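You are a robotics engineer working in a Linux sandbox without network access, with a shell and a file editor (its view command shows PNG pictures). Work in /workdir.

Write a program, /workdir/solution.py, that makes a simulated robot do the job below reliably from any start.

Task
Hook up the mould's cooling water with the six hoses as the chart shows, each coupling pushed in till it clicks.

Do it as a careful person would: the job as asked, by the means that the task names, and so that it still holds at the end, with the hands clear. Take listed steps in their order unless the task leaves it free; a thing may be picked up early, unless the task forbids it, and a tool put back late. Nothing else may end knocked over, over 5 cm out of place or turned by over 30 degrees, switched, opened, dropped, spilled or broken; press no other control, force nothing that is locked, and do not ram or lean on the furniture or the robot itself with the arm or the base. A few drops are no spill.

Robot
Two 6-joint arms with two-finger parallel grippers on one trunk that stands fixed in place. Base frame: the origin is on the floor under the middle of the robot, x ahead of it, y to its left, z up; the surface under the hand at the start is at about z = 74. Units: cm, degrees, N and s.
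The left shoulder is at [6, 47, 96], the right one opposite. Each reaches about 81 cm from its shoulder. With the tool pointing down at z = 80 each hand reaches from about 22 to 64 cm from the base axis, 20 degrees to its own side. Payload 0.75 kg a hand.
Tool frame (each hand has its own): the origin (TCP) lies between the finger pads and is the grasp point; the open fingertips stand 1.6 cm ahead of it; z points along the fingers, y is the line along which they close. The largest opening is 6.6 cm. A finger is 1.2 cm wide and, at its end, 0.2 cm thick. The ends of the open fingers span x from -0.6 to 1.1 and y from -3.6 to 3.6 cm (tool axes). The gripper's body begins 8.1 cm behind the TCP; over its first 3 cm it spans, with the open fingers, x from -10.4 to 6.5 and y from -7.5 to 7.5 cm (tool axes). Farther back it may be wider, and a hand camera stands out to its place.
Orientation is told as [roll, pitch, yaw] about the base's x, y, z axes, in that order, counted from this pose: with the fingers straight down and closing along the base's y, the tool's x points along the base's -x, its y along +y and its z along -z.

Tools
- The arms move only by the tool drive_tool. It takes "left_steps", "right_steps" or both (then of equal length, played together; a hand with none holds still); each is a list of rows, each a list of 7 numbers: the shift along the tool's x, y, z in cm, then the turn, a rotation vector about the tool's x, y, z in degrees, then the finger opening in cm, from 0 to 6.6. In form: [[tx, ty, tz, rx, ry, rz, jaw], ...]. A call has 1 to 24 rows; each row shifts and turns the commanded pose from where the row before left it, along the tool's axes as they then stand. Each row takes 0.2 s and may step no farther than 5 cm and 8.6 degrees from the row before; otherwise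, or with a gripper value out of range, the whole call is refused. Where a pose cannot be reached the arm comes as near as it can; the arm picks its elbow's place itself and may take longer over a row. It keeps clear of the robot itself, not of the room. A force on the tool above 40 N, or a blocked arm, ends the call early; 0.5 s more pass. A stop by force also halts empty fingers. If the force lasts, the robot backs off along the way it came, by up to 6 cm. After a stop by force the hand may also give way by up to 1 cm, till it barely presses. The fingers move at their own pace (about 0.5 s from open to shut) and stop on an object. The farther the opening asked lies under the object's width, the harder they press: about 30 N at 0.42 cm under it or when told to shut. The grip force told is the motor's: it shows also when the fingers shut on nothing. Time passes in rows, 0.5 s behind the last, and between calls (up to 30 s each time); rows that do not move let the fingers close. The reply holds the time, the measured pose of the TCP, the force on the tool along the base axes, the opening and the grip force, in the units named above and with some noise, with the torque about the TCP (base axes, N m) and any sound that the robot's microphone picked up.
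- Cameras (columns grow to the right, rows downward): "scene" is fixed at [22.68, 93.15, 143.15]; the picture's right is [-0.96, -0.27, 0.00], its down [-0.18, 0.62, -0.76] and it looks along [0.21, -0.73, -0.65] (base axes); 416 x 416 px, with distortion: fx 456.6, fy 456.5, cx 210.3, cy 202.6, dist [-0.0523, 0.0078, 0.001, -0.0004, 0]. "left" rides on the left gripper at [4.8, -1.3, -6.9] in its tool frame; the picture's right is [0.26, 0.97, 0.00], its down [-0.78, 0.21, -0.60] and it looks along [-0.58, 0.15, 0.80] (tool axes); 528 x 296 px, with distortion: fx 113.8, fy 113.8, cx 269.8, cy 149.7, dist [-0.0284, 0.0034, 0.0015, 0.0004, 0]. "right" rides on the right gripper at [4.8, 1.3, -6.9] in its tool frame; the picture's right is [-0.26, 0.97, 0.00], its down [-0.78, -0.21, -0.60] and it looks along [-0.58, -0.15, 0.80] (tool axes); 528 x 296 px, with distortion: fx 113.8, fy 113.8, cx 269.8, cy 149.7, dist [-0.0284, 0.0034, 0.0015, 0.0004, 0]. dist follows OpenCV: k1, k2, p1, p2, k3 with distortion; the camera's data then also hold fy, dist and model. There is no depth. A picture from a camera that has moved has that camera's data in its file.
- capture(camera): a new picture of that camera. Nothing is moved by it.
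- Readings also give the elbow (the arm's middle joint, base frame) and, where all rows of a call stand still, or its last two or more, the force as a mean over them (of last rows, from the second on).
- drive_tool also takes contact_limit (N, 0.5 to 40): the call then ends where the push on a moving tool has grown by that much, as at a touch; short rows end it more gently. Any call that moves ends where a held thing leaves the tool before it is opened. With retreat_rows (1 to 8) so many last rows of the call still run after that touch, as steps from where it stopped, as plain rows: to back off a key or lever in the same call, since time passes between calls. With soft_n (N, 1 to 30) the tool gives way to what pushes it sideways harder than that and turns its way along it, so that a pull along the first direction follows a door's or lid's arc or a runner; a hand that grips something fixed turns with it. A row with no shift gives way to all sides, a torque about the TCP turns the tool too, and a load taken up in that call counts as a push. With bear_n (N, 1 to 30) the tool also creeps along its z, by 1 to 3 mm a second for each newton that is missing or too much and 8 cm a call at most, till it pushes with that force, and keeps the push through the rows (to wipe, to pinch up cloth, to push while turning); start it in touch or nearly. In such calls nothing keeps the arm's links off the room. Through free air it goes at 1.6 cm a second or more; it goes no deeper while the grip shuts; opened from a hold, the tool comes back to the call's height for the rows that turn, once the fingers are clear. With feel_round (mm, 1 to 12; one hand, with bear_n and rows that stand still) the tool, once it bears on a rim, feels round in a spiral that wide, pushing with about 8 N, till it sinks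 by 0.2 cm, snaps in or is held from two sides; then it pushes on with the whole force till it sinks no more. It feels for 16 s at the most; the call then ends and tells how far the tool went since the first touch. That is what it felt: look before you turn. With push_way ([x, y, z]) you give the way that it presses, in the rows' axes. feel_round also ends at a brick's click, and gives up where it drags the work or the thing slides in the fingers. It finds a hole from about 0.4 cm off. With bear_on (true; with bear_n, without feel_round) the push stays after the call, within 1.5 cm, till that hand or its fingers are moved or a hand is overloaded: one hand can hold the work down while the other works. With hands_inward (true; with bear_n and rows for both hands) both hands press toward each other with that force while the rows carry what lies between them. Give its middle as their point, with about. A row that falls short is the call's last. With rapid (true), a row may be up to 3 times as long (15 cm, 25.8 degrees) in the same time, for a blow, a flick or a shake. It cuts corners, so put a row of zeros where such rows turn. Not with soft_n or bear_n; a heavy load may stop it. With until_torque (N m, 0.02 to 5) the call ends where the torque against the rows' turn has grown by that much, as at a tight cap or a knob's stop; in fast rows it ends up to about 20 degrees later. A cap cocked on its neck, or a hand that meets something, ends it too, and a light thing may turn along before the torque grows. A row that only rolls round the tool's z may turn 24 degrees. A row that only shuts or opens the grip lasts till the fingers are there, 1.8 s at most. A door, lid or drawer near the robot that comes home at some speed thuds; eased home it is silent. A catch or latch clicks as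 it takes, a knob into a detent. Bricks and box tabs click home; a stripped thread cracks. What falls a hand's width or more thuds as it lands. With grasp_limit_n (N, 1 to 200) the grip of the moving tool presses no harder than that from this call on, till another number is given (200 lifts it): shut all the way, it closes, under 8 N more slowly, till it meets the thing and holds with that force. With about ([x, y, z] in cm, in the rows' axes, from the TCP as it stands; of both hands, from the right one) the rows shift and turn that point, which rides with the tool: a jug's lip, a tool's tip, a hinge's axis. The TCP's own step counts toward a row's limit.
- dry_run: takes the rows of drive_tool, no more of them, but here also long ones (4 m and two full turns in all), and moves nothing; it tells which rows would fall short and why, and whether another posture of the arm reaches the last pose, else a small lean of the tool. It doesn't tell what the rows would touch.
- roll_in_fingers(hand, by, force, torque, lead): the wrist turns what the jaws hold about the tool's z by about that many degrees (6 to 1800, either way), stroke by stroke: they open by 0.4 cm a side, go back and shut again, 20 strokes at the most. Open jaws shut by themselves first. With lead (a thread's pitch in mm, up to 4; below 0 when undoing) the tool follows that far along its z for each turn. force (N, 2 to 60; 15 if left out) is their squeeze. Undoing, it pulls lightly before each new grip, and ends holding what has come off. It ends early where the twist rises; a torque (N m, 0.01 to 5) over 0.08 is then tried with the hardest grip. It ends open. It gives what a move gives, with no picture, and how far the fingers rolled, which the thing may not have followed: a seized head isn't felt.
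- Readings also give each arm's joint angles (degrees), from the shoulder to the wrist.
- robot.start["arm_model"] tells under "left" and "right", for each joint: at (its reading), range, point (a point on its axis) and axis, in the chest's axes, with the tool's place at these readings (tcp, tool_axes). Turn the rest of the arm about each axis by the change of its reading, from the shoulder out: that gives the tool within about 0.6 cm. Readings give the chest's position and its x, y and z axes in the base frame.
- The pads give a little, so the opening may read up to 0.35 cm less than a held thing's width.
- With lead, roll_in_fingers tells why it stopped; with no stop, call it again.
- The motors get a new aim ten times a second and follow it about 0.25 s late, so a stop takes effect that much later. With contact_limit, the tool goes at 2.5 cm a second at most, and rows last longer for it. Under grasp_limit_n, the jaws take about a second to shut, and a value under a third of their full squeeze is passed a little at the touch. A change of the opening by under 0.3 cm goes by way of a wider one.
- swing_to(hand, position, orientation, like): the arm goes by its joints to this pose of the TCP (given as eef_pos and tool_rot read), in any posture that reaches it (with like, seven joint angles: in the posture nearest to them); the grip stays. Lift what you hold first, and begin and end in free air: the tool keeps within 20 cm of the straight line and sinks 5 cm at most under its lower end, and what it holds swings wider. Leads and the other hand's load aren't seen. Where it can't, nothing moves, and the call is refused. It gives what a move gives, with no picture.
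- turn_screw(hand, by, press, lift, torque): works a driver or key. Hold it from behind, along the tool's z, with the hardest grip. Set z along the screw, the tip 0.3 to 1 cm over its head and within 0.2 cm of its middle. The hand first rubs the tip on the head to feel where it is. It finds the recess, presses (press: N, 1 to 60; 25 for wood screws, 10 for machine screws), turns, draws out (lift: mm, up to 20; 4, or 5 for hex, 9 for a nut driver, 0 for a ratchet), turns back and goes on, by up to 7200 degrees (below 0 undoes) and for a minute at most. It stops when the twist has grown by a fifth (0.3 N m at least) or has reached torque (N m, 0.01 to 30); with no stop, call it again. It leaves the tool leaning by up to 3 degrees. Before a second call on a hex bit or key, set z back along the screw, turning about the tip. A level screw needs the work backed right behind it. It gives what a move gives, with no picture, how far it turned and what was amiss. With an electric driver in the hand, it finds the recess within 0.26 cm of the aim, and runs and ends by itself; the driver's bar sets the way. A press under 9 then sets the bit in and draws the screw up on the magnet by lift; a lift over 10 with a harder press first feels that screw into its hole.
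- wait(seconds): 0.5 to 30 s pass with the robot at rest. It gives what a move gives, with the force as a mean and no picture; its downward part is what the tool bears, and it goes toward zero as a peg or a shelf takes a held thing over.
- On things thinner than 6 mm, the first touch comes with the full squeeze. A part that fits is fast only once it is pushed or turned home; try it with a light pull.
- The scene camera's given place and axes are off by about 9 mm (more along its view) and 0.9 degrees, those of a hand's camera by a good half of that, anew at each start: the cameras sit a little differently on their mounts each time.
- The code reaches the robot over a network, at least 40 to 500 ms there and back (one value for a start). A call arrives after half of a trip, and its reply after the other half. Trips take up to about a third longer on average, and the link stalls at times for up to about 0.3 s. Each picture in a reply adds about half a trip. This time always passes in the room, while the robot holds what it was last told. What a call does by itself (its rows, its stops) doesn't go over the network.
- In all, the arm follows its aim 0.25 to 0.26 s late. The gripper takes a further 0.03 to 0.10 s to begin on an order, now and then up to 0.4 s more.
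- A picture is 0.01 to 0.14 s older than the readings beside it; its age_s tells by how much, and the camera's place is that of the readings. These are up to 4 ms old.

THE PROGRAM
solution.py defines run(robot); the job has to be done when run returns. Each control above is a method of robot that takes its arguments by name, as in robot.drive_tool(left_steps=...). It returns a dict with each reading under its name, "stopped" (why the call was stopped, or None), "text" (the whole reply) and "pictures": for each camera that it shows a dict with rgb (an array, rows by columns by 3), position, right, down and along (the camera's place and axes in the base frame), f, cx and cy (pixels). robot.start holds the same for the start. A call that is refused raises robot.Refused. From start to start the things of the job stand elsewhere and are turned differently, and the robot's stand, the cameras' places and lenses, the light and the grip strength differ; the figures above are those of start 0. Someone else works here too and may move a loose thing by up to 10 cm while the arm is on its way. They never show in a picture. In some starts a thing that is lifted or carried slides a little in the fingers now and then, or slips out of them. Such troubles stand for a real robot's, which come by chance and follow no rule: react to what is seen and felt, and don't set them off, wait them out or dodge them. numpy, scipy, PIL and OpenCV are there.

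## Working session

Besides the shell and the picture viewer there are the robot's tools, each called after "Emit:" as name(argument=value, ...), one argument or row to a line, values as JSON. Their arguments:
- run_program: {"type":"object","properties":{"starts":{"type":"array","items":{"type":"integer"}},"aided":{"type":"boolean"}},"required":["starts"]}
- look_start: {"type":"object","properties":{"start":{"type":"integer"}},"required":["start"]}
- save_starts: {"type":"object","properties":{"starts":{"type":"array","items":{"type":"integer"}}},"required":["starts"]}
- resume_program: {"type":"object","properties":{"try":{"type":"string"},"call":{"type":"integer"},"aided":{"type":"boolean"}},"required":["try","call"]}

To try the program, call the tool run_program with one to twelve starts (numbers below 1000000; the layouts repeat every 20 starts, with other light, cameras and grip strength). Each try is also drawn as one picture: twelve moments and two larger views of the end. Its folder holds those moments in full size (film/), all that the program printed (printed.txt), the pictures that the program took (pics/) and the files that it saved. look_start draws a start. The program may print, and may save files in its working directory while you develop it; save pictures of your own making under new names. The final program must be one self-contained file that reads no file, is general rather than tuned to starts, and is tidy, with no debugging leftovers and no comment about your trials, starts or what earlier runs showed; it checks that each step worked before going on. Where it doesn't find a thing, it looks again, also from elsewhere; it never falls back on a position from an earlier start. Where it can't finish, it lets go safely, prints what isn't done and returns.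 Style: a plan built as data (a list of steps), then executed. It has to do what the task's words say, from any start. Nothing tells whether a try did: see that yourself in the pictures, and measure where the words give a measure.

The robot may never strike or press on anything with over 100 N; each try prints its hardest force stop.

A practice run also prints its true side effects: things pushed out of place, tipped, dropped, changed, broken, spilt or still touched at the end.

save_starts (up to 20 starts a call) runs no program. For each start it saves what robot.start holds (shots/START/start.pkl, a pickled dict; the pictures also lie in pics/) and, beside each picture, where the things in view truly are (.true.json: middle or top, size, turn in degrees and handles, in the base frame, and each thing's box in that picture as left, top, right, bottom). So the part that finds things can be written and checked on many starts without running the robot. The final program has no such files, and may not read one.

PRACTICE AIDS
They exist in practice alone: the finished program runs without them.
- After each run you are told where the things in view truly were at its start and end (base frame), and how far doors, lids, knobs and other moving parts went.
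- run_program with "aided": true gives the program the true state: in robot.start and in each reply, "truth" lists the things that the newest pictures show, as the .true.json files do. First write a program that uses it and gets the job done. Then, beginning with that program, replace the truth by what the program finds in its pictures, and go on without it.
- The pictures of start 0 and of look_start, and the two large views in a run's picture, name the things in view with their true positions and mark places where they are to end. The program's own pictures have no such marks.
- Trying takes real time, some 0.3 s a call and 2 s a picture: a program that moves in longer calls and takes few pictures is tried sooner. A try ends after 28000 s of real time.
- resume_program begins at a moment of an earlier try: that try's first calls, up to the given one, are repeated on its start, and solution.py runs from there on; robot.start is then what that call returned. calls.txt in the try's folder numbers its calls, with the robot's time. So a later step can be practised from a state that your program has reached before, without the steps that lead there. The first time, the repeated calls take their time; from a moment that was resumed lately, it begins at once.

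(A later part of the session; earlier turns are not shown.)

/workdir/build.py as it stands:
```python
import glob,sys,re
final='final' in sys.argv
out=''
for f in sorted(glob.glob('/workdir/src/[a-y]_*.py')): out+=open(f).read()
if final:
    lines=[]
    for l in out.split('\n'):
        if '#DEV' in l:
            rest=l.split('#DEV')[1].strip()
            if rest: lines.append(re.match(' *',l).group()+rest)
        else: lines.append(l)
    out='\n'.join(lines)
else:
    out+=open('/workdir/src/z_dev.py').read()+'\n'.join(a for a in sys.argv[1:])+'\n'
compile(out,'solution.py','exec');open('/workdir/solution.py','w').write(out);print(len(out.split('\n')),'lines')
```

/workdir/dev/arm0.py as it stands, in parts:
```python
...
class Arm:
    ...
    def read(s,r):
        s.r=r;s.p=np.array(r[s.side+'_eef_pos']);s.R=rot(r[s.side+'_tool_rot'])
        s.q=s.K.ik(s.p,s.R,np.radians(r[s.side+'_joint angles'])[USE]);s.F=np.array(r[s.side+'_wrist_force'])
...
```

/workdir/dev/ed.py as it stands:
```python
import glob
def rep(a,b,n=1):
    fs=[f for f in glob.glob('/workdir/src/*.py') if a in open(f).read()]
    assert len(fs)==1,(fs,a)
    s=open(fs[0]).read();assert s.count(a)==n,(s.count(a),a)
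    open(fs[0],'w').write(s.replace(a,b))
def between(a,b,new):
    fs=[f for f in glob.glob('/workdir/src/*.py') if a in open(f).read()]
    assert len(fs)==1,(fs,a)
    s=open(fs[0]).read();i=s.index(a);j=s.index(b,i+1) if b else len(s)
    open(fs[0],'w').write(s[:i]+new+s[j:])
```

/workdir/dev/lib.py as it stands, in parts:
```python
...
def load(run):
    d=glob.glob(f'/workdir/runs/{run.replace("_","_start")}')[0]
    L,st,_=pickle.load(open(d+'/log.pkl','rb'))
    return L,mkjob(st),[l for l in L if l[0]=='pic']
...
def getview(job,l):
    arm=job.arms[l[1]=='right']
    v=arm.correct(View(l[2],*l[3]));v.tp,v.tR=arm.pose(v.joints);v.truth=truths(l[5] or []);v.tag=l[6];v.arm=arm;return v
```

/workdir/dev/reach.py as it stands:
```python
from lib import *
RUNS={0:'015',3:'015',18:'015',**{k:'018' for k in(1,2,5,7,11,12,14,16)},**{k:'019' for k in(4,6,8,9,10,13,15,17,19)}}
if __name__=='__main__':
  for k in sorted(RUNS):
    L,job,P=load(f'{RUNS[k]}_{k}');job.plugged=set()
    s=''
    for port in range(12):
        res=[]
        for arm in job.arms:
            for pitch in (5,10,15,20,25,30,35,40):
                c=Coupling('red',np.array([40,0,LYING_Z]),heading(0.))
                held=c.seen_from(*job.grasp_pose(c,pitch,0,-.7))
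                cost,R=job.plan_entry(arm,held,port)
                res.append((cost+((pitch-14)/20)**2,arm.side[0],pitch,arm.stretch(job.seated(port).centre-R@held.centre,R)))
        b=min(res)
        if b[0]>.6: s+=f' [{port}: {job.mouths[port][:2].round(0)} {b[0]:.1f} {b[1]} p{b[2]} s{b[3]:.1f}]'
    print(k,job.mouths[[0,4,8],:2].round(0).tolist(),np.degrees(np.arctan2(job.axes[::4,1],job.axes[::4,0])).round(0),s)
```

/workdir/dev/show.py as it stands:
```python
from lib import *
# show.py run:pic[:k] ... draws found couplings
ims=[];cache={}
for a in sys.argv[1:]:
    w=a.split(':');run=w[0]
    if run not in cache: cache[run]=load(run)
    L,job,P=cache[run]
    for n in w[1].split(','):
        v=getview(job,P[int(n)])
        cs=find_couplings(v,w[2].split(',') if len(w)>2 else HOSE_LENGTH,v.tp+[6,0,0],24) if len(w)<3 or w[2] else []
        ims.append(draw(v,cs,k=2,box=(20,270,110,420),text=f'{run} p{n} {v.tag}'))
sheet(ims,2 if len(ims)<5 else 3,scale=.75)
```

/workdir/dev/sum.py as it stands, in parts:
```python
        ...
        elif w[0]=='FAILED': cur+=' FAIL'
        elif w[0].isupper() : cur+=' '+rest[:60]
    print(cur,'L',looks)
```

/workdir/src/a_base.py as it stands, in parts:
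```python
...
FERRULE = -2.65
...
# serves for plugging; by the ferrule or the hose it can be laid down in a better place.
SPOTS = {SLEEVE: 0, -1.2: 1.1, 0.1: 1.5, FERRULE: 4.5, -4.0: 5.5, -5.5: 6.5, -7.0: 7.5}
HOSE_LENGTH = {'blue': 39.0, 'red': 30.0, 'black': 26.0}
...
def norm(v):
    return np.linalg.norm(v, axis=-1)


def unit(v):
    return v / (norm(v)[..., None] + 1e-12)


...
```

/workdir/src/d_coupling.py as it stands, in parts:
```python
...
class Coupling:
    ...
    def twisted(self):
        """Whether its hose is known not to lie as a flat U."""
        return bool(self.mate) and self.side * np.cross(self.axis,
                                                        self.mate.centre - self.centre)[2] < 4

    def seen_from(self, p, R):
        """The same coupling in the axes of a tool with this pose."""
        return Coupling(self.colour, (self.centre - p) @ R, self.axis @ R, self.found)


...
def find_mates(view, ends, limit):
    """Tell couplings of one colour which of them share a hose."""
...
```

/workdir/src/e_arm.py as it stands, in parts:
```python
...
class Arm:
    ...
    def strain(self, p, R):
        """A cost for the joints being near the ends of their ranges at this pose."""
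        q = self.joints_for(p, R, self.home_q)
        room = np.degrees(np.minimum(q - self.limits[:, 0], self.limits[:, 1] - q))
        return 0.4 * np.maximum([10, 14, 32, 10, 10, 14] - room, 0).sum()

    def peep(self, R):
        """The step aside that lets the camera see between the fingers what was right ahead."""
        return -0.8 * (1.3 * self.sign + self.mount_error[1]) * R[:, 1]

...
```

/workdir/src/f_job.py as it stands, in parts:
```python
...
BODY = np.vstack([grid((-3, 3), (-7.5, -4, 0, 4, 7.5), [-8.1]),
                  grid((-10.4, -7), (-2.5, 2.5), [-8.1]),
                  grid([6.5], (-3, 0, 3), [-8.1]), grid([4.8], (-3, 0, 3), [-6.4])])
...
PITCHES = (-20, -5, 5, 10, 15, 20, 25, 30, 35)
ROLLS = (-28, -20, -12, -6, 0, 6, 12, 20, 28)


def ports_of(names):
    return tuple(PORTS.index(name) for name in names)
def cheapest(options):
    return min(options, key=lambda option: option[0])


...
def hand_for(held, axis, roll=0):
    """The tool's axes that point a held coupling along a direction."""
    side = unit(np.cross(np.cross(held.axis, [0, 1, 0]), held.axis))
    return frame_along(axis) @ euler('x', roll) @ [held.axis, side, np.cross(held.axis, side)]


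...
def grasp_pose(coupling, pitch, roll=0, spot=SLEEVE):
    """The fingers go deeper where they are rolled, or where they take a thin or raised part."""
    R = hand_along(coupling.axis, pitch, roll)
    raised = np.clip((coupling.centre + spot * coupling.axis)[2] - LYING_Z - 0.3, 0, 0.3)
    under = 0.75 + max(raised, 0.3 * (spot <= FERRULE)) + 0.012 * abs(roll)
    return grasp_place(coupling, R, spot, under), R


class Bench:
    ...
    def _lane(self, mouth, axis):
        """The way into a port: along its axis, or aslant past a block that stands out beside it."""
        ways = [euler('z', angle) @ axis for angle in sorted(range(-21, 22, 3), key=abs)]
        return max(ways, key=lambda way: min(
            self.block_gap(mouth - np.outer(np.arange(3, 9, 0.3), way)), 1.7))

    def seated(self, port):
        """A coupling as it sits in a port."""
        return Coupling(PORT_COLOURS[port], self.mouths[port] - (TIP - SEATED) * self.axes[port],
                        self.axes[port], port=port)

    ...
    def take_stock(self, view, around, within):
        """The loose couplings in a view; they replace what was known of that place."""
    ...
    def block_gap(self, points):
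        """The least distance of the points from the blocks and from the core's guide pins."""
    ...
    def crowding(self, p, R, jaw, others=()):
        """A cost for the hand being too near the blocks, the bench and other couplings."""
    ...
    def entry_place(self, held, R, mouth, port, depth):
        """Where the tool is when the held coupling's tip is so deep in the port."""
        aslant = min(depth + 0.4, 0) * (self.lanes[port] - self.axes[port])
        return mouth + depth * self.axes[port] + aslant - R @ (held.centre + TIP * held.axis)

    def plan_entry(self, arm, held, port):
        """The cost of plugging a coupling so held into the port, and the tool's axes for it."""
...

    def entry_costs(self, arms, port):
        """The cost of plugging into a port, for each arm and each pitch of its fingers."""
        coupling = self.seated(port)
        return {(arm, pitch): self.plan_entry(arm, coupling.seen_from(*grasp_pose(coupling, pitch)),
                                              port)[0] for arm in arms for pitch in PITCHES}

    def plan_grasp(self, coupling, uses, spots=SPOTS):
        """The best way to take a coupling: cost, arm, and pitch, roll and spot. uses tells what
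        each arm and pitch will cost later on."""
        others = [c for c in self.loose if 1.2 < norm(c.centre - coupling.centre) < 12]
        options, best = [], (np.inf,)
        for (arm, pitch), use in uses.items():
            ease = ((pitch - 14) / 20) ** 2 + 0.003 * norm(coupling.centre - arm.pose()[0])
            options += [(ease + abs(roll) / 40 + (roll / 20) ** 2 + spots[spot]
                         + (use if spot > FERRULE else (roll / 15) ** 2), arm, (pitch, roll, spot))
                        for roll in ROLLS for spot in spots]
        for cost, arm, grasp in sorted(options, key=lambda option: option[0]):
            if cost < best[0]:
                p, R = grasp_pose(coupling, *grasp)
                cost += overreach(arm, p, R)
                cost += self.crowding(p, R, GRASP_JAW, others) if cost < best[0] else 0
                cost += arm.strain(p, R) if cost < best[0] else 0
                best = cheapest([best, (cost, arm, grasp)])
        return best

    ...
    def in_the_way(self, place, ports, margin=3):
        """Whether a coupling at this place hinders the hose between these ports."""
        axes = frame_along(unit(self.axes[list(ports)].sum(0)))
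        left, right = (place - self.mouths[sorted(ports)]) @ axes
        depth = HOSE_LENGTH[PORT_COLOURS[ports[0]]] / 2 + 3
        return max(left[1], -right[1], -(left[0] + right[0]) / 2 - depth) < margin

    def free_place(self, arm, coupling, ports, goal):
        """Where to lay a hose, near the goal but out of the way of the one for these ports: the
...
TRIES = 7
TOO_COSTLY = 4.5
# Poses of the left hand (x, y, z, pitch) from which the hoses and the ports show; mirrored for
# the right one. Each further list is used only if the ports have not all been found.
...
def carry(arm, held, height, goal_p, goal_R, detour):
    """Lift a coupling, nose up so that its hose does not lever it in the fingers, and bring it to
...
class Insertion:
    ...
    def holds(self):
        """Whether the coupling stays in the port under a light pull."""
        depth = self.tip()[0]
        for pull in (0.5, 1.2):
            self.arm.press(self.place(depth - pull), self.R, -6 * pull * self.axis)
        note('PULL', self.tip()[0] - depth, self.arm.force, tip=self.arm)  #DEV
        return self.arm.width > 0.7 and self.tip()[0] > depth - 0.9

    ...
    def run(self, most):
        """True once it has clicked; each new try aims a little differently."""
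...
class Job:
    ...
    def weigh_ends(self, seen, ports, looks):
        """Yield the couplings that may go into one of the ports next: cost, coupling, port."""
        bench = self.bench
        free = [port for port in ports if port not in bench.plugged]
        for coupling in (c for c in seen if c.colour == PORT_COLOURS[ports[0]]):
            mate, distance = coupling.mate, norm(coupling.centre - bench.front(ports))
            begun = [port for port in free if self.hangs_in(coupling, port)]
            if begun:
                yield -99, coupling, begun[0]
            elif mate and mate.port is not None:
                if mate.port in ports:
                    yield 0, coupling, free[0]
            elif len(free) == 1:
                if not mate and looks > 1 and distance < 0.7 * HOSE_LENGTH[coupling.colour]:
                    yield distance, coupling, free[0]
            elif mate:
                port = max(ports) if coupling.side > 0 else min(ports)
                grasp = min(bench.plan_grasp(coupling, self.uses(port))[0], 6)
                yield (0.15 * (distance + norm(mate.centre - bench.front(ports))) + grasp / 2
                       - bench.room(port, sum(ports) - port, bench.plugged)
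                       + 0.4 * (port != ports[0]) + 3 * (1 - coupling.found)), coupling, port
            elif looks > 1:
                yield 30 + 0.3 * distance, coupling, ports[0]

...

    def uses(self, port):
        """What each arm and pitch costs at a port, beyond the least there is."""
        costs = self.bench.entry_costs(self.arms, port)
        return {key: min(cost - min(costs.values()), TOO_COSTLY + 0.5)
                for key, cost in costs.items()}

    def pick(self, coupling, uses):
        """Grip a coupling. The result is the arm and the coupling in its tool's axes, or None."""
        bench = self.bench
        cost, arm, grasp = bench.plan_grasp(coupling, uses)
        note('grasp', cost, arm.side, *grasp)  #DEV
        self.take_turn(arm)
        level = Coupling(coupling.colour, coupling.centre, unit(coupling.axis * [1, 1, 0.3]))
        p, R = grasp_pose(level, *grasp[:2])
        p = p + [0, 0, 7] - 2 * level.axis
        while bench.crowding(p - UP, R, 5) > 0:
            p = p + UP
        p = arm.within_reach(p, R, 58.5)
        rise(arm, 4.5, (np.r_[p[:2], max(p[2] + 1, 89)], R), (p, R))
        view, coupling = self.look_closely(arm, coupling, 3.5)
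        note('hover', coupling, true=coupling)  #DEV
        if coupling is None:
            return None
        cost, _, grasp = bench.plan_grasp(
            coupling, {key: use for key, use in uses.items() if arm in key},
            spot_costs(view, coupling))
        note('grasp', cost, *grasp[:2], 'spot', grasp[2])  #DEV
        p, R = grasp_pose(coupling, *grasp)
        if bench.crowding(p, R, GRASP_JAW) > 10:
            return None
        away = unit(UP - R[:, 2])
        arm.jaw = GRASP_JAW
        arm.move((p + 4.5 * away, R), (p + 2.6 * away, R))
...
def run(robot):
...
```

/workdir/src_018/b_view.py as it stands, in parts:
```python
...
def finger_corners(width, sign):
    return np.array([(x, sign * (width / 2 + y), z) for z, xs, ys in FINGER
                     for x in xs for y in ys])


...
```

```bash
        places = {arm: self.bench.free_place(arm, coupling, ports, goal) for arm in self.arms}
        note('=== park', 'P', coupling, list(places.values()), job=self)  #DEV
        picked = self.pick(coupling, {(arm, pitch): places[arm][0] - cheapest(places.values())[0]
                                      for arm in self.arms for pitch in PITCHES})
        if not picked:
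            return False
        arm, held = picked
        R, place = hand_for(held, heading(0)), places[arm][1]
        p = place - R @ held.centre
        p[2] = max(p[2], LYING_Z + 1) + 1.2
        aside = 3 if coupling.twisted() else LANDING[coupling.colour][1]
        if not carry(arm, held, LYING_Z + 0.6 * HOSE_LENGTH[held.colour] + 7, p, R,
                     np.array([0, coupling.side * (10 - aside), 0])):
            return False
        arm.grip(GRASP_JAW)
        self.bench.loose = [c for c in self.bench.loose if c not in (coupling, coupling.mate)]
        self.look_over(place + [-3, 5 * coupling.side, 0], 0)
        return True

    def plug(self, coupling, port, other):
        """Take a coupling to a port and plug it in; its hose is to lead to the other port."""
        bench = self.bench
        note('=== plug', port, coupling, job=self)  #DEV
        picked = self.pick(coupling, self.uses(port))
        if not picked:
            return False
        arm, held = picked
        insertion = Insertion(bench, arm, held, port)
        if port in bench.begun and norm(insertion.tip() - [DETENT, 0, 0]) < 1.5:
            insertion.mouth = insertion.mouth + frame_along(insertion.axis) @ (
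                insertion.tip() - [DETENT, 0, 0])
            arm.clicked = False
            return insertion.push_home()
        R = bench.plan_entry(arm, held, port)[1]
        p = bench.entry_place(held, R, bench.mouths[port], port, -4.5) + arm.peep(R)
        p = arm.within_reach(p, R, 59)
        if other in bench.plugged:
            height, detour = PORT_Z + min(3 + 0.3 * norm(p - arm.pose()[0]), 9), np.zeros(3)
        else:
            detour = bench.landing_detour(port, other)
            height = LYING_Z + 0.6 * HOSE_LENGTH[held.colour] + (7 if detour.any() else 3)
        most = min(bench.entry_costs(self.arms, port).values()) + TOO_COSTLY
        return carry(arm, held, height, p, R, detour) and insertion.run(most)

    # ---- the steps of the plan

    def make_room(self, *names):
        """Move other hoses out of the place that the one between these ports will take."""
        bench, ports, shunned = self.bench, ports_of(names), []
        front, colour = bench.front(ports), PORT_COLOURS[ports[0]]
        anyhow = dict.fromkeys(itertools.product(self.arms, PITCHES), 0)
        while len(shunned) < TRIES and not bench.plugged & set(ports):
            there = [c for c in self.look_over(front - [4, 0, 0], 18)
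                     if bench.in_the_way(c.centre, ports) and c.found > 0.45]
            spare = sum(c.colour == colour for c in there) > 2
            strays = [end for c in there if c.colour != colour or spare
                      if (c.mate.port is None if c.mate else not bench.half_plugged(c.colour))
                      for end in (c, c.mate) if end]
            if not strays:
                break
            stray = min(strays, key=lambda c: bench.plan_grasp(c, anyhow)[0] - 4 * c.found
                        + 2 * sum(norm(c.centre - at) < 1.5 for at in shunned))
            alike = [c.centre[1] for c in bench.loose + list(map(bench.seated, bench.plugged))
                     if c.colour == stray.colour and c not in (stray, stray.mate)]
            side = (bench.middle - front[1] if stray.colour == colour
                    else stray.centre[1] - np.mean(alike or [bench.middle]))
            shunned.append(stray.centre)
            self.lay_out(stray, ports, np.array([46, bench.middle + 34 * np.sign(side), LYING_Z]))

    def connect(self, *names):
        """Plug one hose into these two ports."""
        bench, ports, shunned, untwisted = self.bench, ports_of(names), [], 0
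        while not bench.plugged >= set(ports) and len(shunned) < TRIES:
            choice = self.find_end(ports, shunned)
            if not choice:
                break
            coupling, port = choice
            if (coupling.twisted() and untwisted < 2
                    and not set(ports) & (bench.begun | bench.plugged)):
                untwisted += 1
                if not self.lay_out(coupling, (), bench.front(ports)):
                    shunned.append(coupling.centre)
            elif self.plug(coupling, port, sum(ports) - port):
                bench.plugged.add(port)
                bench.loose = [c for c in bench.loose if c not in (coupling, coupling.mate)]
            else:
                note('FAILED', port)  #DEV
                shunned.append(coupling.centre)

    def inspect(self):
        """Look at all the ports; one that shows empty has to be plugged again."""
        bench = self.bench
        for first in (8, 4, 0):
            axis = bench.axes[first]
            view = self.look_from(bench.mouths[first:first + 4].mean(0) - 11 * axis + 12.5 * UP,
                                  hand_along(axis, 42))
            for _, place in find_rings(view):
                off = norm(np.cross(bench.mouths - view.p, unit(place - view.p)))
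                if off.min() < 1.2:
                    note('EMPTY', off.argmin())  #DEV
                    bench.plugged.discard(off.argmin())

    def clear_hands(self):
        for arm in sorted(self.arms, key=lambda arm: arm.pose()[0][2]):
            let_go(arm)
            park(arm)


def make_plan(bench):
    """The steps of the job. The half with less lying before it goes first. Its red hose lies inside
    its blue one; of the two, that one goes second whose loose end will have more room."""
    def clutter(half):
        return sum(bench.in_the_way(c.centre, ports_of(half[0])) * (1 + (c.colour == 'blue'))
                   for c in bench.loose)

    def room(second, first):
        return max(bench.room(*ports_of(names), ports_of(first))
                   for names in (second, second[::-1]))

    hoses = []
    for blue, red, black in sorted(CHART, key=clutter):
        hoses += [blue, red] if room(red, blue) + 0.5 > room(blue, red) else [red, blue]
    hoses += [black for _, _, black in sorted(CHART, key=clutter)[::-1]]
    return [(action, *names) for names in hoses for action in ('make_room', 'connect')
            ] + [('inspect',)]


def run(robot):
    job = Job(robot)
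    plan = make_plan(job.bench) if resumed(job) or job.survey() else []  #DEV plan = make_plan(job.bench) if job.survey() else []
    note('plan', plan[1::2])  #DEV
    plugged = job.bench.plugged if plan else set()
    for action, *details in (plan * 2)[:STEPS]:  #DEV for action, *details in plan * 2:
        try:
            getattr(job, action)(*details)
        except (robot.Refused, ArithmeticError, ValueError) as error:
            print('Step', action, *details, 'broke off:', error)
            import traceback; note('EXCEPTION', traceback.format_exc())  #DEV
            job.clear_hands()
        if action == 'inspect' and len(plugged) == len(PORTS):
            break
    job.clear_hands()
    save_log(job)  #DEV
    missing = [name for port, name in enumerate(PORTS) if port not in plugged]
    print('Not connected: ' + ', '.join(missing) if missing else 'All six hoses are connected.')
E
cat > e31.py <<'E'
from ed import *
between("def _state(job):","def log_move",'''def _state(job):
    b = job.bench
    return dict(mouths=b.mouths, axes=b.axes, plugged=set(b.plugged), loose=[(c.colour, c.centre, c.axis, c.found) for c in b.loose],
                arms=[{k: copy.deepcopy(v) for k, v in vars(a).items() if k != 'robot'} for a in job.arms], calls=LAST['calls']) if b else None
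def _bench(st):
    b = Bench(np.c_[st['mouths'][::4, :2], np.arctan2(st['axes'][::4, 1], st['axes'][::4, 0])])
    b.plugged, b.begun, b.loose = set(st['plugged']), set(st['plugged']), [Coupling(*c) for c in st['loose']]
    return b
''')
rep("    job.mouths, job.axes, job.plugged, job.loose = st['mouths'], st['axes'], st['plugged'], [Coupling(*c) for c in st['loose']]\n","    job.bench = _bench(st)\n")
s=open('lib.py').read()
s=s.replace("job.mouths,job.axes,job.plugged,job.loose=st['mouths'],st['axes'],st['plugged'],[Coupling(*c) for c in st['loose']]","job.bench=_bench(st);job.mouths,job.axes=st['mouths'],st['axes']")
open('lib.py','w').write(s)
rep("FERRULE = -2.65\n","SLEEVE = -0.7\nFERRULE = -2.65\n")
rep("SPOTS = {-0.7: 0,","SPOTS = {SLEEVE: 0,")
E
python3 e31.py; cat > t34.py <<'E'
from reach import *
for k in sorted(RUNS):
    L,job,P=load(f'{RUNS[k]}_{k}');b=job.bench;b.plugged=set();b.loose=[]
    for n in (0,1,5,6):
        v=getview(job,P[n]);b.take_stock(v,v.p+[17,0,0],26)
    plan=make_plan(b);s=f'{k} n{len(b.loose)} '+' '.join(str(ports_of(p[1:])[0]) for p in plan[1::2])
    t=time.time()
    for _,*names in plan[1::2]:
        ports=ports_of(names)
        ports=max((ports,ports[::-1]),key=lambda p:b.room(*p,b.plugged))
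        r=b.room(*ports,b.plugged)
        if r<3.5:s+=f' room{ports[0]}={r:.1f}'
        for port in ports:
            c=b.entry_costs(job.arms,port);(arm,pitch)=key=min(c,key=lambda q:c[q]+((q[1]-14)/20)**2)
            cp=b.seated(port);held=cp.seen_from(*grasp_pose(cp,pitch));R=b.plan_entry(arm,held,port)[1]
            lane=np.degrees(np.arcsin(np.cross(b.axes[port],b.lanes[port])[2]))
            if c[key]>1 or abs(lane)>1: s+=f' [{port}: {c[key]:.1f} {arm.side[0]} p{pitch} r{np.degrees(np.arcsin(R[2,1])):.0f} lane{lane:.0f}]'
            b.plugged.add(port)
    print(s,f'{time.time()-t:.1f}s')
E
python3 t34.py
```

```text
OSE_LENGTH, (-0.5, 0, 0.5), (1.35, 1.7), (0.3, 0.8))
    over = covered({'blue', 'red'} - {coupling.colour}, np.arange(-0.8, 1.7, 0.4), (0.2, 0.8), [0.8])
    costs = 16 * beside.min(1) + 3 * beside.sum(1) + 6 * over.sum(1)
    return {spot: SPOTS[spot] + cost for spot, cost in zip(SPOTS, costs)}


# ---------------------------------------------------------------- arms

JOINTS = [0, 1, 3, 4, 5, 6]
OPEN = 6.6
# How far each joint gives, in radians for a N cm.
GIVE = np.radians(1 / np.array([3.5, w.joints)
        view.place(p - R @ self.mount_error, R)
        view.free[:] = 1
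        for sign in (-1, 1):
            view.hide(p + finger_corners(view.width, sign) @ R.T)
        return view


0 n12 5 4 7 6 10 1 room4=3.5 1.4s
1 n11 5 4 6 7 10 1 1.1s
2 n9 4 5 6 7 10 1 [3: 2.8 l p25 r-36 lane0] [2: 1.6 l p20 r-24 lane0] room7=2.2 1.5s
3 n12 5 4 6 7 10 1 room3=3.3 1.4s
4 n12 5 4 7 6 10 1 room4=3.0 room6=3.1 1.2s
5 n12 5 4 6 7 10 1 room7=3.1 1.0s
6 n12 6 7 5 4 1 10 room7=2.8 1.0s
7 n11 5 4 7 6 10 1 room3=3.0 room9=2.7 1.2s
8 n12 7 6 5 4 1 10 room9=3.0 room4=3.5 1.3s
9 n11 6 7 4 5 1 10 room5=3.5 1.7s
10 n10 5 4 6 7 10 1 room7=2.3 1.0s
11 n11 5 4 6 7 10 1 1.1s
12 n10 5 4 6 7 10 1 room3=3.2 1.3s
13 n12 4 5 7 6 10 1 room5=3.3 [8: 4.7 r p5 r24 lane9] 1.3s
14 n11 6 7 5 4 1 10 room8=2.9 1.0s
15 n13 5 4 6 7 10 1 room4=2.4 room8=3.4 1.1s
16 n10 5 4 7 6 10 1 1.3s
17 n12 6 7 4 5 1 10 room7=2.3 1.1s
18 n12 6 7 5 4 1 10 room7=2.9 1.0s
19 n10 4 5 7 6 10 1 room5=3.1 [8: 9.1 r p15 r36 lane15] 1.2s
```

```bash
cd /workdir/dev && cat > t35.py <<'E'
from reach import *
for k in (13,19):
    L,job,P=load(f'{RUNS[k]}_{k}');b=job.bench;b.plugged={2,3,4,5,7};cp=b.seated(8)
    fingers=np.vstack([finger_corners(1.66, sign) for sign in (-1, 1)]).reshape(2, 4, 4, 3)
    fingers=np.linspace(fingers[:, :-1], fingers[:, 1:], 8).reshape(-1, 3)
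    for pitch in (5,15,25):
      for roll in (24,30,36,42):
        held=cp.seen_from(*grasp_pose(cp,pitch));R=hand_for(held,unit(3*b.axes[8]+b.lanes[8]),roll)
        ps=[b.entry_place(held,R,b.mouths[8],8,d)+(d<-2)*job.arms[1].peep(R) for d in (1.4,.5,-.3,-.8,-1.6,-2.8,-4.5)]
        print(k,pitch,roll,np.array([b.block_gap(p+fingers@R.T) for p in ps]),'body',round(b.block_gap(ps[0]+BODY@R.T),1),round(b.crowding(ps[0],R,2.2),1),round(job.arms[1].strain(ps[0],R),1))
E
python3 t35.py
```

```text
13 5 24 [0.22 0.15 0.1  0.3  0.28 0.47 1.87] body 0.4 3.4 0.0
13 5 30 [0.26 0.36 0.06 0.26 0.32 0.63 2.08] body -0.2 7.2 0.0
13 5 36 [0.25 0.35 0.04 0.24 0.41 0.82 2.3 ] body -1.0 16.2 0.0
13 5 42 [0.24 0.34 0.04 0.24 0.44 0.98 2.52] body -1.8 26.0 0.0
13 15 24 [0.01 0.12 0.1  0.39 0.31 0.99 2.55] body 1.4 6.2 0.0
13 15 30 [0.3  0.26 0.09 0.37 0.4  1.16 2.78] body 0.7 2.4 0.0
13 15 36 [0.64 0.42 0.1  0.36 0.41 1.23 2.88] body -0.1 6.1 0.0
13 15 42 [0.76 0.41 0.09 0.36 0.42 1.26 2.91] body -1.0 16.7 0.0
13 25 24 [-0.01  0.04  0.13  0.22  0.33  1.1   2.75] body 2.1 5.3 0.0
13 25 30 [0.18 0.17 0.12 0.21 0.33 1.12 2.77] body 1.3 3.9 0.0
13 25 36 [0.41 0.31 0.13 0.2  0.33 1.14 2.79] body 0.5 2.1 0.0
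13 25 42 [0.7  0.46 0.15 0.19 0.34 1.18 2.83] body 0.0 4.4 0.0
19 5 24 [ 0.07 -0.31 -0.38 -0.35 -0.08 -0.31  1.12] body 0.1 6.1 0.0
19 5 30 [ 0.08  0.03 -0.2  -0.32 -0.11 -0.07  1.3 ] body -0.2 7.2 0.0
19 5 36 [ 0.06  0.11 -0.23 -0.34 -0.13  0.13  1.49] body -1.0 16.4 0.0
19 5 42 [ 0.05  0.1  -0.24 -0.35 -0.14  0.27  1.69] body -1.8 26.0 0.0
19 15 24 [-0.18 -0.45 -0.44 -0.35  0.03  0.15  1.74] body 1.4 8.9 0.0
19 15 30 [ 0.07 -0.24 -0.3  -0.32  0.01  0.3   1.95] body 0.6 5.1 0.0
19 15 36 [ 0.45  0.1  -0.17 -0.28 -0.    0.34  2.02] body -0.1 6.1 0.0
19 15 42 [ 0.55  0.16 -0.18 -0.29  0.01  0.36  2.03] body -1.0 16.7 0.0
19 25 24 [-0.53 -0.49 -0.44 -0.35 -0.12  0.24  1.92] body 2.1 11.8 0.0
19 25 30 [-0.26 -0.33 -0.35 -0.33 -0.13  0.25  1.92] body 1.3 8.4 0.0
19 25 36 [ 0.08 -0.1  -0.26 -0.29 -0.14  0.26  1.93] body 0.5 4.8 0.0
19 25 42 [ 0.4   0.13 -0.13 -0.23 -0.15  0.28  1.95] body -0.2 7.3 0.0
```

```bash
cd /workdir/dev && cat > e32.py <<'E'
from ed import *
rep("FERRULE: 4.5, -4.0: 5.5, -5.5: 6.5, -7.0: 7.5}","FERRULE: 1.5, -4.0: 2.5, -5.5: 3.2, -7.0: 4.0}")
between("    def entry_costs(","        for cost, arm, grasp in sorted(",'''    def entry_costs(self, arms, port):
        """The cost of plugging into a port for each hold: arm, pitch of its fingers, and spot."""
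        coupling = self.seated(port)
        return {(arm, pitch, spot): np.inf if spot <= FERRULE else self.plan_entry(
                    arm, coupling.seen_from(*grasp_pose(coupling, pitch, 0, spot)), port)[0]
                for arm, pitch, spot in itertools.product(arms, PITCHES, SPOTS)}

    def plan_grasp(self, coupling, holds, spots=SPOTS):
        """The best way to take a coupling: cost, arm, and pitch, roll and spot. holds tells what
        each hold will cost later on; at worst the coupling is laid down and taken anew."""
        others = [c for c in self.loose if 1.2 < norm(c.centre - coupling.centre) < 12]
        options, best, least = [], (np.inf,), min(holds.values())
        for (arm, pitch, spot), later in holds.items():
            cost = (((pitch - 14) / 20) ** 2 + spots[spot] + min(later - least, SECOND_GRASP)
                    + 0.003 * norm(coupling.centre - arm.read_p))
            stiff = 20 if spot > FERRULE else 12
            options += [(cost + abs(roll) / 40 + (roll / stiff) ** 2, arm, (pitch, roll, spot))
                        for roll in ROLLS]
''')
rep("ROLLS = (-28, -20, -12, -6, 0, 6, 12, 20, 28)\n","ROLLS = (-28, -20, -12, -6, 0, 6, 12, 20, 28)\n# The cost of having to lay a coupling down and take it anew.\nSECOND_GRASP = 4.5\n")
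rep("TOO_COSTLY = 4.5\n","")
between("    def uses(self, port):","    def pick(","")
rep("def pick(self, coupling, uses):","def pick(self, coupling, holds):")
rep("bench.plan_grasp(coupling, uses)","bench.plan_grasp(coupling, holds)")
rep("{key: use for key, use in uses.items() if arm in key}","{hold: later for hold, later in holds.items() if arm in hold}")
rep('''        picked = self.pick(coupling, {(arm, pitch): places[arm][0] - cheapest(places.values())[0]
                                      for arm in self.arms for pitch in PITCHES})''','''        picked = self.pick(coupling, {hold: places[hold[0]][0]
                                      for hold in itertools.product(self.arms, PITCHES, SPOTS)})''')
rep("itertools.product(self.arms, PITCHES), 0)","itertools.product(self.arms, PITCHES, SPOTS), 0)")
rep("        picked = self.pick(coupling, self.uses(port))\n","        holds = bench.entry_costs(self.arms, port)\n        picked = self.pick(coupling, holds)\n")
rep('''        most = min(bench.entry_costs(self.arms, port).values()) + TOO_COSTLY
        return carry(arm, held, height, p, R, detour) and insertion.run(most)''','''        return (carry(arm, held, height, p, R, detour)
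                and insertion.run(min(holds.values()) + SECOND_GRASP))''')
rep("bench.plan_grasp(coupling, self.uses(port))[0]","bench.plan_grasp(coupling, bench.entry_costs(self.arms, port))[0]")
rep("np.arange(3, 9, 0.3), way)), 1.7))","np.arange(3, 9, 0.3), way)), 1.9))")
s=open('sum.py').read()
s=s.replace("elif w[0].isupper() :","elif w[0]=='plan': pass\n        elif w[0].isupper() :")
open('sum.py','w').write(s)
E
python3 e32.py; cat > t36.py <<'E'
from reach import *
for k in (19,14,5,9):
    L,job,P=load(f'{RUNS[k]}_{k}');b=job.bench;b.plugged=set();b.begun=set();b.loose=[]
    for n in (0,5,1,6):
        t=time.time();v=getview(job,P[n]);seen=b.take_stock(v,v.p+[17,0,0],26)
    t1=time.time()
    for colour in {c.colour for c in seen}: find_mates(v,[c for c in seen if c.colour==colour],18)
    t2=time.time();h=b.entry_costs(job.arms,8);t3=time.time()
    print(k,t1-t,t2-t1,t3-t2)
    for c in seen:
        t=time.time();g=b.plan_grasp(c,h);t1=time.time()
        print(c,c.side,c.twisted(),b.in_the_way(c.centre,(6,9)),round(g[0],1),g[2],b.free_place(job.arms[1],c,(6,9),np.array([46,b.middle-34,75])),f'{t1-t:.2f} {time.time()-t1:.2f}')
E
python3 t36.py | grep -v ^doubt
```

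```text
19 0.23798394203186035 0.7679436206817627 0.37387728691101074
d(40.73 5.87 74.49 y0 r-2 f0.82) -1 False False 3.1 (15, 20, -0.7) (np.float64(0.5615230716542287), array([ 48.  , -51.81,  74.87])) 0.06 0.17
d(34.12 -30.03 74.24 y1 r4 f0.85) 1 False True 1.5 (15, 0, -0.7) (np.float64(0.626185403854162), array([ 51.  , -61.81,  74.87])) 0.00 0.17
d(41.43 -1.07 73.28 y-8 r19 f0.84) 1 False False 1.8 (15, 6, -0.7) (np.float64(0.626185403854162), array([ 51.  , -61.81,  74.87])) 0.01 0.15
u(47.00 -8.05 73.99 y-3 r2 f0.67) -1 False False 1.5 (15, 0, -0.7) (np.float64(0.635817567073086), array([ 49.5 , -51.81,  74.87])) 0.00 0.11
u(43.81 -18.97 75.75 y2 r-3 f0.58) 1 False True 1.5 (15, 0, -0.7) (np.float64(0.5804126941744405), array([ 46.5 , -51.81,  74.87])) 0.00 0.11
u(46.33 -15.47 74.35 y-3 r-1 f0.63) 1 False True 1.5 (15, 0, -0.7) (np.float64(0.5804126941744405), array([ 46.5 , -51.81,  74.87])) 0.00 0.11
14 0.2086927890777588 0.5761215686798096 0.24822735786437988
d(46.30 13.85 74.98 y10 r-2 f0.77) 1 False False 4.6 (15, 0, -0.7) (np.float64(2.455982390133407), array([ 54.  , -52.72,  74.87])) 0.26 0.16
d(40.23 -31.15 75.10 y-29 r-2 f0.78) 1 False False 0.1 (15, 0, -0.7) (np.float64(2.2663001445926154), array([ 48.  , -42.72,  74.87])) 0.00 0.15
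d(43.69 -24.83 75.04 y-29 r-1 f0.82) -1 False True 0.1 (15, 0, -0.7) (np.float64(1.1628018575836554), array([ 57.  , -44.72,  74.87])) 0.00 0.16
u(47.02 -3.08 77.51 y-18 r-4 f0.69) 1 False True 0.5 (20, 6, -0.7) (np.float64(2.7215911197362717), array([ 55.5 , -52.72,  74.87])) 0.01 0.12
5 0.32633090019226074 0.9906790256500244 0.2111976146697998
d(38.15 13.46 74.18 y-2 r-0 f0.82) 1 False False 4.6 (15, 0, -0.7) (np.float64(0.8882050213773844), array([ 54.  , -53.21,  74.87])) 0.21 0.17
d(31.42 -25.19 73.66 y30 r3 f0.93) -1 False True 0.2 (15, 0, -0.7) (np.float64(0.7725983173680875), array([ 51.  , -43.21,  74.87])) 0.00 0.16
d(35.06 -31.60 73.62 y32 r4 f0.92) 1 False False 0.2 (15, 0, -0.7) (np.float64(0.8882050213773844), array([ 54.  , -53.21,  74.87])) 0.01 0.16
u(33.56 6.69 74.40 y44 r-2 f0.76) 1 False False 0.3 (20, 0, -0.7) (np.float64(0.9633837034120933), array([ 55.5 , -53.21,  74.87])) 0.01 0.12
u(37.12 3.24 74.50 y52 r-4 f0.69) 1 False False 0.2 (15, 0, -0.7) (np.float64(0.9633837034120933), array([ 55.5 , -53.21,  74.87])) 0.00 0.11
u(36.05 -16.35 74.48 y-50 r-3 f0.74) 1 True True 0.3 (20, 0, -0.7) (np.float64(0.9633837034120933), array([ 55.5 , -53.21,  74.87])) 0.01 0.11
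u(38.32 -15.05 75.22 y-66 r-9 f0.73) -1 True True 0.2 (15, 0, -0.7) (np.float64(0.8237160675863983), array([ 52.5 , -43.21,  74.87])) 0.00 0.11
a(44.09 -37.06 75.68 y-25 r-5 f0.70) 1 False False 0.2 (15, 0, -0.7) (np.float64(0.6948798497100135), array([ 49.  , -49.21,  74.87])) 0.00 0.16
9 0.2564969062805176 0.43871068954467773 0.17770051956176758
a(39.49 -27.05 74.75 y16 r9 f0.83) -1 False False 0.1 (15, 0, -0.7) (np.float64(0.26852962592607915), array([ 46.  , -26.17,  74.87])) 0.00 0.15
a(41.04 -34.35 74.52 y17 r7 f0.79) 1 False False 0.1 (15, 0, -0.7) (np.float64(0.26852962592607915), array([ 46.  , -36.17,  74.87])) 0.00 0.16
d(43.41 -21.61 74.95 y-0 r-2 f0.72) 1 False False 0.1 (15, 0, -0.7) (np.float64(0.2435326672132509), array([ 48.  , -30.17,  74.87])) 0.00 0.15
d(43.41 -14.37 74.77 y0 r-2 f0.76) -1 False True 0.1 (15, 0, -0.7) (np.float64(0.5615230716542287), array([ 48.  , -30.17,  74.87])) 0.00 0.15
u(46.73 -7.77 74.22 y6 r3 f0.59) 1 False True 0.2 (15, 0, -0.7) (np.float64(0.5657810177091487), array([ 52.5 , -38.17,  74.87])) 0.00 0.11
```

```bash
cd /workdir && python3 build.py STEPS=4 TRIES=4
```

```text
1639 lines
```

Emit:
run_program(
  starts=[22,39,34],
  aided=true,
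)

```text
start 22: the program ran to its end; ended at 425 s after 268 calls; force stops 2, the hardest at 40 N; side effects: none; picture: runs/020_start22/film.png
truly, at the start (base frame, cm): black hose middle [35.3, 23.3, 74.6]; hose coupling middle [44.8, 24.1, 74.9], turned -108.0 degrees; hose coupling middle [42.6, 17.2, 74.9], turned -108.0 degrees; red hose middle [34.9, 3.0, 74.6]; hose coupling middle [41.7, 10.6, 74.9], turned -62.0 degrees; hose coupling middle [45.1, 4.3, 74.9], turned -62.0 degrees; blue hose middle [31.9, -10.8, 74.6]; hose coupling middle [43.3, -5.7, 74.9], turned -83.0 degrees; hose coupling middle [44.2, -12.9, 74.9], turned -83.0 degrees; blue hose middle [42.2, -16.1, 76.4]; hose coupling middle [53.7, -19.9, 74.9], turned -125.0 degrees; hose coupling middle [49.6, -25.7, 74.9], turned -125.0 degrees; red hose middle [30.3, -27.7, 74.6]; hose coupling middle [38.6, -21.7, 74.9], turned -75.0 degrees; hose coupling middle [40.5, -28.7, 74.9], turned -75.0 degrees; black hose middle [41.4, -39.0, 74.6]
truly, at the end (base frame, cm): black hose middle [35.3, 23.3, 74.6]; hose coupling middle [44.8, 24.1, 74.9], turned -108.0 degrees; hose coupling middle [42.6, 17.2, 74.9], turned -108.0 degrees; red hose middle [49.0, -4.7, 76.9]; hose coupling middle [60.3, -0.9, 78.1], turned -76.0 degrees; hose coupling middle [56.4, -8.8, 78.1], turned -88.0 degrees; blue hose middle [43.6, 30.4, 74.6]; hose coupling middle [55.7, 32.8, 74.9], turned -95.0 degrees; hose coupling middle [55.4, 26.6, 74.9], turned -91.0 degrees; blue hose middle [48.3, -5.4, 79.8]; hose coupling middle [56.3, -12.7, 78.2], turned -95.0 degrees; hose coupling middle [59.1, 2.8, 78.2], turned -69.0 degrees; red hose middle [30.3, -27.7, 74.6]; hose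 coupling middle [38.6, -21.7, 74.9], turned -75.0 degrees; hose coupling middle [40.5, -28.7, 74.9], turned -74.0 degrees; black hose middle [41.4, -39.0, 74.6]
Not connected: cavity outer LOOP, cavity inner LOOP, SUPPLY 2, RETURN 2, OUT 2, IN 2, core inner LOOP, core outer LOOP

start 39: the program ran to its end; ended at 439 s after 262 calls; force stops 35, the hardest at 48 N; side effects: none; picture: runs/020_start39/film.png
truly, at the start (base frame, cm): black hose middle [42.8, 31.9, 74.6]; hose coupling middle [52.3, 33.3, 74.9], turned -104.0 degrees; hose coupling middle [50.6, 26.3, 74.9], turned -104.0 degrees; red hose middle [30.9, 2.5, 74.6]; hose coupling middle [40.6, 6.1, 74.9], turned -90.0 degrees; hose coupling middle [40.6, -1.1, 74.9], turned -90.0 degrees; blue hose middle [34.5, -10.6, 74.6]; hose coupling middle [46.6, -7.6, 74.9], turned -93.0 degrees; hose coupling middle [46.3, -14.8, 74.9], turned -93.0 degrees; blue hose middle [33.3, -19.7, 77.1]; hose coupling middle [44.7, -18.5, 75.0], turned 111.0 degrees; hose coupling middle [44.9, -20.3, 75.4], turned 18.0 degrees; red hose middle [24.6, -25.5, 74.6]; hose coupling middle [34.1, -21.5, 74.9], turned -89.0 degrees; hose coupling middle [34.3, -29.1, 74.9], turned -90.0 degrees; black hose middle [32.5, -47.7, 74.6]
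truly, at the end (base frame, cm): black hose middle [42.8, 31.9, 74.6]; hose coupling middle [52.3, 33.3, 74.9], turned -104.0 degrees; hose coupling middle [50.6, 26.3, 74.9], turned -104.0 degrees; red hose middle [30.9, 2.5, 74.6]; hose coupling middle [40.6, 6.1, 74.9], turned -90.0 degrees; hose coupling middle [40.6, -1.1, 74.9], turned -90.0 degrees; blue hose middle [38.9, -19.3, 75.9]; hose coupling middle [51.4, -17.1, 78.2], turned -90.0 degrees; hose coupling middle [50.0, -20.7, 74.9], turned -76.0 degrees; blue hose middle [35.3, -48.9, 75.8]; hose coupling middle [46.8, -50.5, 74.9], turned 93.0 degrees; hose coupling middle [45.4, -54.1, 75.1], turned 51.0 degrees; red hose middle [41.5, -23.7, 76.0]; hose coupling middle [51.2, -21.2, 78.1], turned -91.0 degrees; hose coupling middle [50.3, -22.9, 74.9], turned -58.0 degrees; black hose middle [32.5, -47.7, 74.6]
Not connected: cavity outer LOOP, cavity inner LOOP, IN 1, OUT 1, RETURN 1, SUPPLY 1, OUT 2, IN 2, core inner LOOP, core outer LOOP

start 34: the program ran to its end; ended at 322 s after 184 calls; force stops 0; side effects: none; picture: runs/020_start34/film.png
truly, at the start (base frame, cm): black hose middle [47.7, 36.3, 74.6]; hose coupling middle [55.8, 41.4, 74.9], turned -80.0 degrees; hose coupling middle [57.1, 34.3, 74.9], turned -80.0 degrees; red hose middle [36.1, 15.9, 74.6]; hose coupling middle [45.1, 20.8, 74.9], turned -82.0 degrees; hose coupling middle [46.1, 13.7, 74.9], turned -82.0 degrees; blue hose middle [52.0, -2.1, 79.3]; hose coupling middle [52.7, 10.6, 75.2], turned -12.0 degrees; hose coupling middle [61.2, 6.5, 82.6], turned -32.0 degrees; blue hose middle [38.1, 4.8, 74.6]; hose coupling middle [50.5, 4.5, 74.9], turned -109.0 degrees; hose coupling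 middle [48.3, -2.7, 74.9], turned -110.0 degrees; red hose middle [33.0, -23.6, 74.6]; hose coupling middle [43.2, -25.1, 74.9], turned -119.0 degrees; hose coupling middle [39.7, -31.4, 74.9], turned -119.0 degrees; black hose middle [38.1, -42.0, 74.6]
truly, at the end (base frame, cm): black hose middle [47.7, 36.3, 74.6]; hose coupling middle [55.8, 41.4, 74.9], turned -80.0 degrees; hose coupling middle [57.1, 34.3, 74.9], turned -80.0 degrees; red hose middle [37.3, -11.9, 76.7]; hose coupling middle [46.8, -9.4, 75.1], turned -93.0 degrees; hose coupling middle [46.8, -14.1, 75.2], turned -81.0 degrees; blue hose middle [35.4, -17.2, 75.5]; hose coupling middle [42.7, -26.9, 75.1], turned -160.0 degrees; hose coupling middle [38.7, -28.7, 74.9], turned -150.0 degrees; blue hose middle [43.5, -13.4, 76.1]; hose coupling middle [56.4, -7.1, 78.1], turned -89.0 degrees; hose coupling middle [53.0, -23.1, 78.1], turned -101.0 degrees; red hose middle [45.5, -13.8, 77.7]; hose coupling middle [56.4, -11.3, 78.2], turned -91.0 degrees; hose coupling middle [53.6, -19.1, 78.2], turned -97.0 degrees; black hose middle [38.1, -42.0, 74.6]
Not connected: cavity outer LOOP, cavity inner LOOP, IN 1, OUT 1, RETURN 1, SUPPLY 1, core inner LOOP, core outer LOOP
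```

```bash
cd /workdir/dev; python3 sum.py 020_22 020_39 020_34 | cut -c1-260; grep -h -A12 EXCEPTION ../runs/020*/notes.txt | head; grep -h "=== park" ../runs/020*/notes.txt | sed 's/array//g' | cut -c1-200
```

```text
## 020_22
43 c24 p10 L0 >P l k2.1 p25 r-20
82 c41 p14 L0 >P r k0.1 p10 down[-0.03, 0.1, 0.36]
121 c59 p19 L1 >4 r k0.9 p30 r6 h28 h29 P25@1.4!
164 c88 p24 L1 >3 l k4.4 p25 r-28 h26 E2.59 h26 P23@1.4!
220 c123 p32 L3 >5 r k0.1 p15 h14 h14 P23@1.3!
261 c152 p37 L1 >2 r k2.8 p35 h34 h34 P19@1.1 RG1.1 P25@1.4 PULL -1.79 [ 9.8  6.6 -4. ] w1.1 TIP [60.08  3.23 77.14] y16 FAIL
320 c198 p46 L1 >2 r k5.2 p35 h34 E3.77 h33 P7@0.6 Xc216<stopped in row 1 (right hand): for> P14@0.8 RG1.1 P26@1.3 Xc232<stopped in row 1 (right hand): for> P26@1.3 PULL -1.80 [11.5  7.8 -5.4] w1.09 TIP [59.55  3.42 77.23] y1 FAIL
382 c241 p53 L1 >2 r k5.5 p35 h34?0.60 E3.68 h34?0.63 P23@1.2! RESYNC [ 2.14  1.01 -2.67 -1.93  1.65  1.99] L 0
## 020_39
47 c24 p10 L0 >P r k1.8 p15
76 c39 p14 L0 >P r NO-hover(p15)
90 c46 p17 L1 >7 r k0.0 p15 h17 h17 P23@1.3!
132 c75 p22 L1 >8 r k1.4 p15 h20 E7.56 h20 Xc89<stopped in row 5 (right hand): for> Xc90<stopped in row 5 (right hand): for> Xc91<stopped in row 4 (right hand): for> Xc92<stopped in row 5 (right hand): for> Xc93<stopped in row 5 (right hand): for> P7@-0.8 h20,
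179 c103 p29 L1 >8 r k1.4 p15 h18 E7.60 h18 Xc116<stopped in row 5 (right hand): for> Xc117<stopped in row 5 (right hand): for> Xc118<stopped in row 5 (right hand): for> Xc119<stopped in row 4 (right hand): for> Xc120<stopped in row 6 (right hand): for> Xc121<
258 c152 p38 L1 >8 r k1.4 p15 h18 E5.28 h18 Xc165<stopped in row 5 (right hand): for> Xc166<stopped in row 5 (right hand): for> Xc167<stopped in row 5 (right hand): for> Xc168<stopped in row 4 (right hand): for> Xc169<stopped in row 9 (right hand): for> Xc170<
340 c202 p47 L1 >8 r k4.1 p5 r-6 Xc208<stopped in row 5 (right hand): for> down[-0.45, 0.15, 3.25] w0.00 FAIL
360 c215 p51 L1 >6 r k0.0 p15 h17 h17 P23@1.4! L 10
## 020_34
48 c24 p10 L0 >P r k0.1 p10
92 c46 p17 L3 >9 r k3.1 p15 r12 s-1.20 h30 h31?0.59 P23@1.2!
140 c74 p22 L1 >6 r k0.4 p20 h19 h20 P23@1.3!
190 c105 p28 L1 >8 l k2.2 p35 s-1.20 h33?0.61,?0.00 E58.46 FAIL RESYNC [ -8.44  -1.34   1.19   5.82  -3.42 -15.32]
235 c129 p36 L5 >8 r k0.8 p15 h15 h15 P25@1.2!
280 c158 p41 L1 >7 r k1.6 p25 r6 h23 h24 P23@1.1! L 0
43 c24 p10 === park P u(43.47 -6.02 74.87 y6 r-4 f0.74) [((2.1477378358408123), ([55.5 , 32.74, 74.87])), ((5.680563352344555), ([ 46.5 , -47.26,  74.87]))]
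82 c41 p14 === park P u(44.15 -12.21 75.48 y-84 r-1 f0.73) [((8.5111804857239), ([49.5 , 10.74, 74.87])), ((0.2529822128134704), ([ 46.5 , -57.26,  74.87]))]
48 c24 p10 === park P d(43.09 -24.58 76.01 y-29 r-4 f0.76) [((5.343901128977069), ([48.  ,  9.08, 74.87])), ((1.1627553482998907), ([ 57.  , -44.92,  74.87]))]
47 c24 p10 === park P u(43.35 -19.42 76.58 y7 r-5 f0.61) [((5.209836849652779), ([43.5 , 10.26, 74.87])), ((0.6020485401029927), ([ 46.5 , -51.74,  74.87]))]
76 c39 p14 === park P a(59.75 -27.83 75.54 y-72 r-1 f0.50) [((5.212446642412755), ([43.  , 10.26, 74.87])), ((2.5544264268392873), ([ 55.  , -63.74,  74.87]))]
```

```bash
cd /workdir/dev && sed -n '/c75 p22 ===/,/c103/p' ../runs/020_start39/notes.txt | cut -c1-210 | head -24; python3 show.py 020_39:10,14,22,25,26,61:
```

```text
132 c75 p22 === plug 8 d(49.69 -31.01 75.02 y-12 r-6 f0.78)
132 c75 p22 grasp 1.50 right 15 0 -0.70
136 c77 p23 hover d(49.90 -30.84 75.22 y-11 r-6 f0.96) TRUE u(50.30 -30.30 75.00 y-11 r-2 f1.00)
136 c77 p23 grasp 1.43 15 0 spot -0.70
138 c79 p24 near d(50.02 -30.86 75.12 y-11 r-6 f0.96) TRUE u(50.30 -30.30 75.00 y-11 r-2 f1.00)
143 c81 p24 down [-0.18  0.12  0.02] [-1.5 -1.6  3.3]
144 c82 p24 width 1.65 [4.5 1.7 0.4] 33.70
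148 c84 p25 held [-0.52  0.07  1.23] [ 0.08 19.65] 0.91 d(50.42 -25.72 78.54 y-18 r-4 f1.00) TRUE u(50.60 -25.20 78.40 y-20 r-1 f1.00)
148 c84 p25 port [0.03 0.   0.06] 0.92 [ 57.65 -27.88  78.23]
148 c84 p25 entry 7.56 11.84
151 c86 p26 held [-0.57  0.04  1.3 ] [ 0.02 19.57] 0.83 d(52.09 -25.66 78.49 y-21 r-0 f1.00) TRUE u(52.20 -25.10 78.30 y-19 r2 f1.00)
151 c86 p26 port [0.06 0.   0.06] 0.86 [ 57.64 -27.87  78.24]
153 c87 p26 lead [-2.18 -0.04 -0.26] [-14.6  -5.7   6.3] w1.65 TIP [ 55.85 -26.33  78.  ] y-18 r2
154 c88 p26 lead [-2.16  0.04 -0.41] [-29.2  -8.7  12.3] w1.65 TIP [ 55.87 -26.28  77.9 ] y-17 r2
156 c89 p26 EXTRA stopped in row 5 (right hand): the force on the tool passed its limit at 40 N (the readings are from after the stop); the commanded pose is now the measured one ['stopped in row 5 (right hand)
156 c89 p26 lead [-2.19  0.1  -0.52] [-5.4 -2.9  0.9] w1.65 TIP [ 55.88 -26.23  77.76] y-16 r3
157 c90 p26 EXTRA stopped in row 5 (right hand): the force on the tool passed its limit at 40 N (the readings are from after the stop); the commanded pose is now the measured one ['stopped in row 5 (right hand)
157 c90 p26 lead [-2.17  0.08 -0.64] [-5.2 -3.1  2.5] w1.65 TIP [ 55.88 -26.23  77.66] y-16 r3
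159 c91 p26 EXTRA stopped in row 4 (right hand): the force on the tool passed its limit at 40 N (the readings are from after the stop); the commanded pose is now the measured one ['stopped in row 4 (right hand)
159 c91 p26 lead [-2.17  0.07 -0.75] [-5.7 -2.9  1.8] w1.65 TIP [ 55.88 -26.23  77.5 ] y-16 r2
160 c92 p26 EXTRA stopped in row 5 (right hand): the force on the tool passed its limit at 40 N (the readings are from after the stop); the commanded pose is now the measured one ['stopped in row 5 (right hand)
160 c92 p26 enter [-2.17  0.13 -0.89] [-4.5 -3.1  0.8] w1.65 TIP [ 55.89 -26.18  77.46] y-15 r3
162 c93 p26 EXTRA stopped in row 5 (right hand): the force on the tool passed its limit at 40 N (the readings are from after the stop); the commanded pose is now the measured one ['stopped in row 5 (right hand)
162 c93 p26 enter [-2.19  0.13 -0.99] [-3.9 -2.3 -0.3] w1.65 TIP [ 55.9  -26.18  77.3 ] y-15 r2
```

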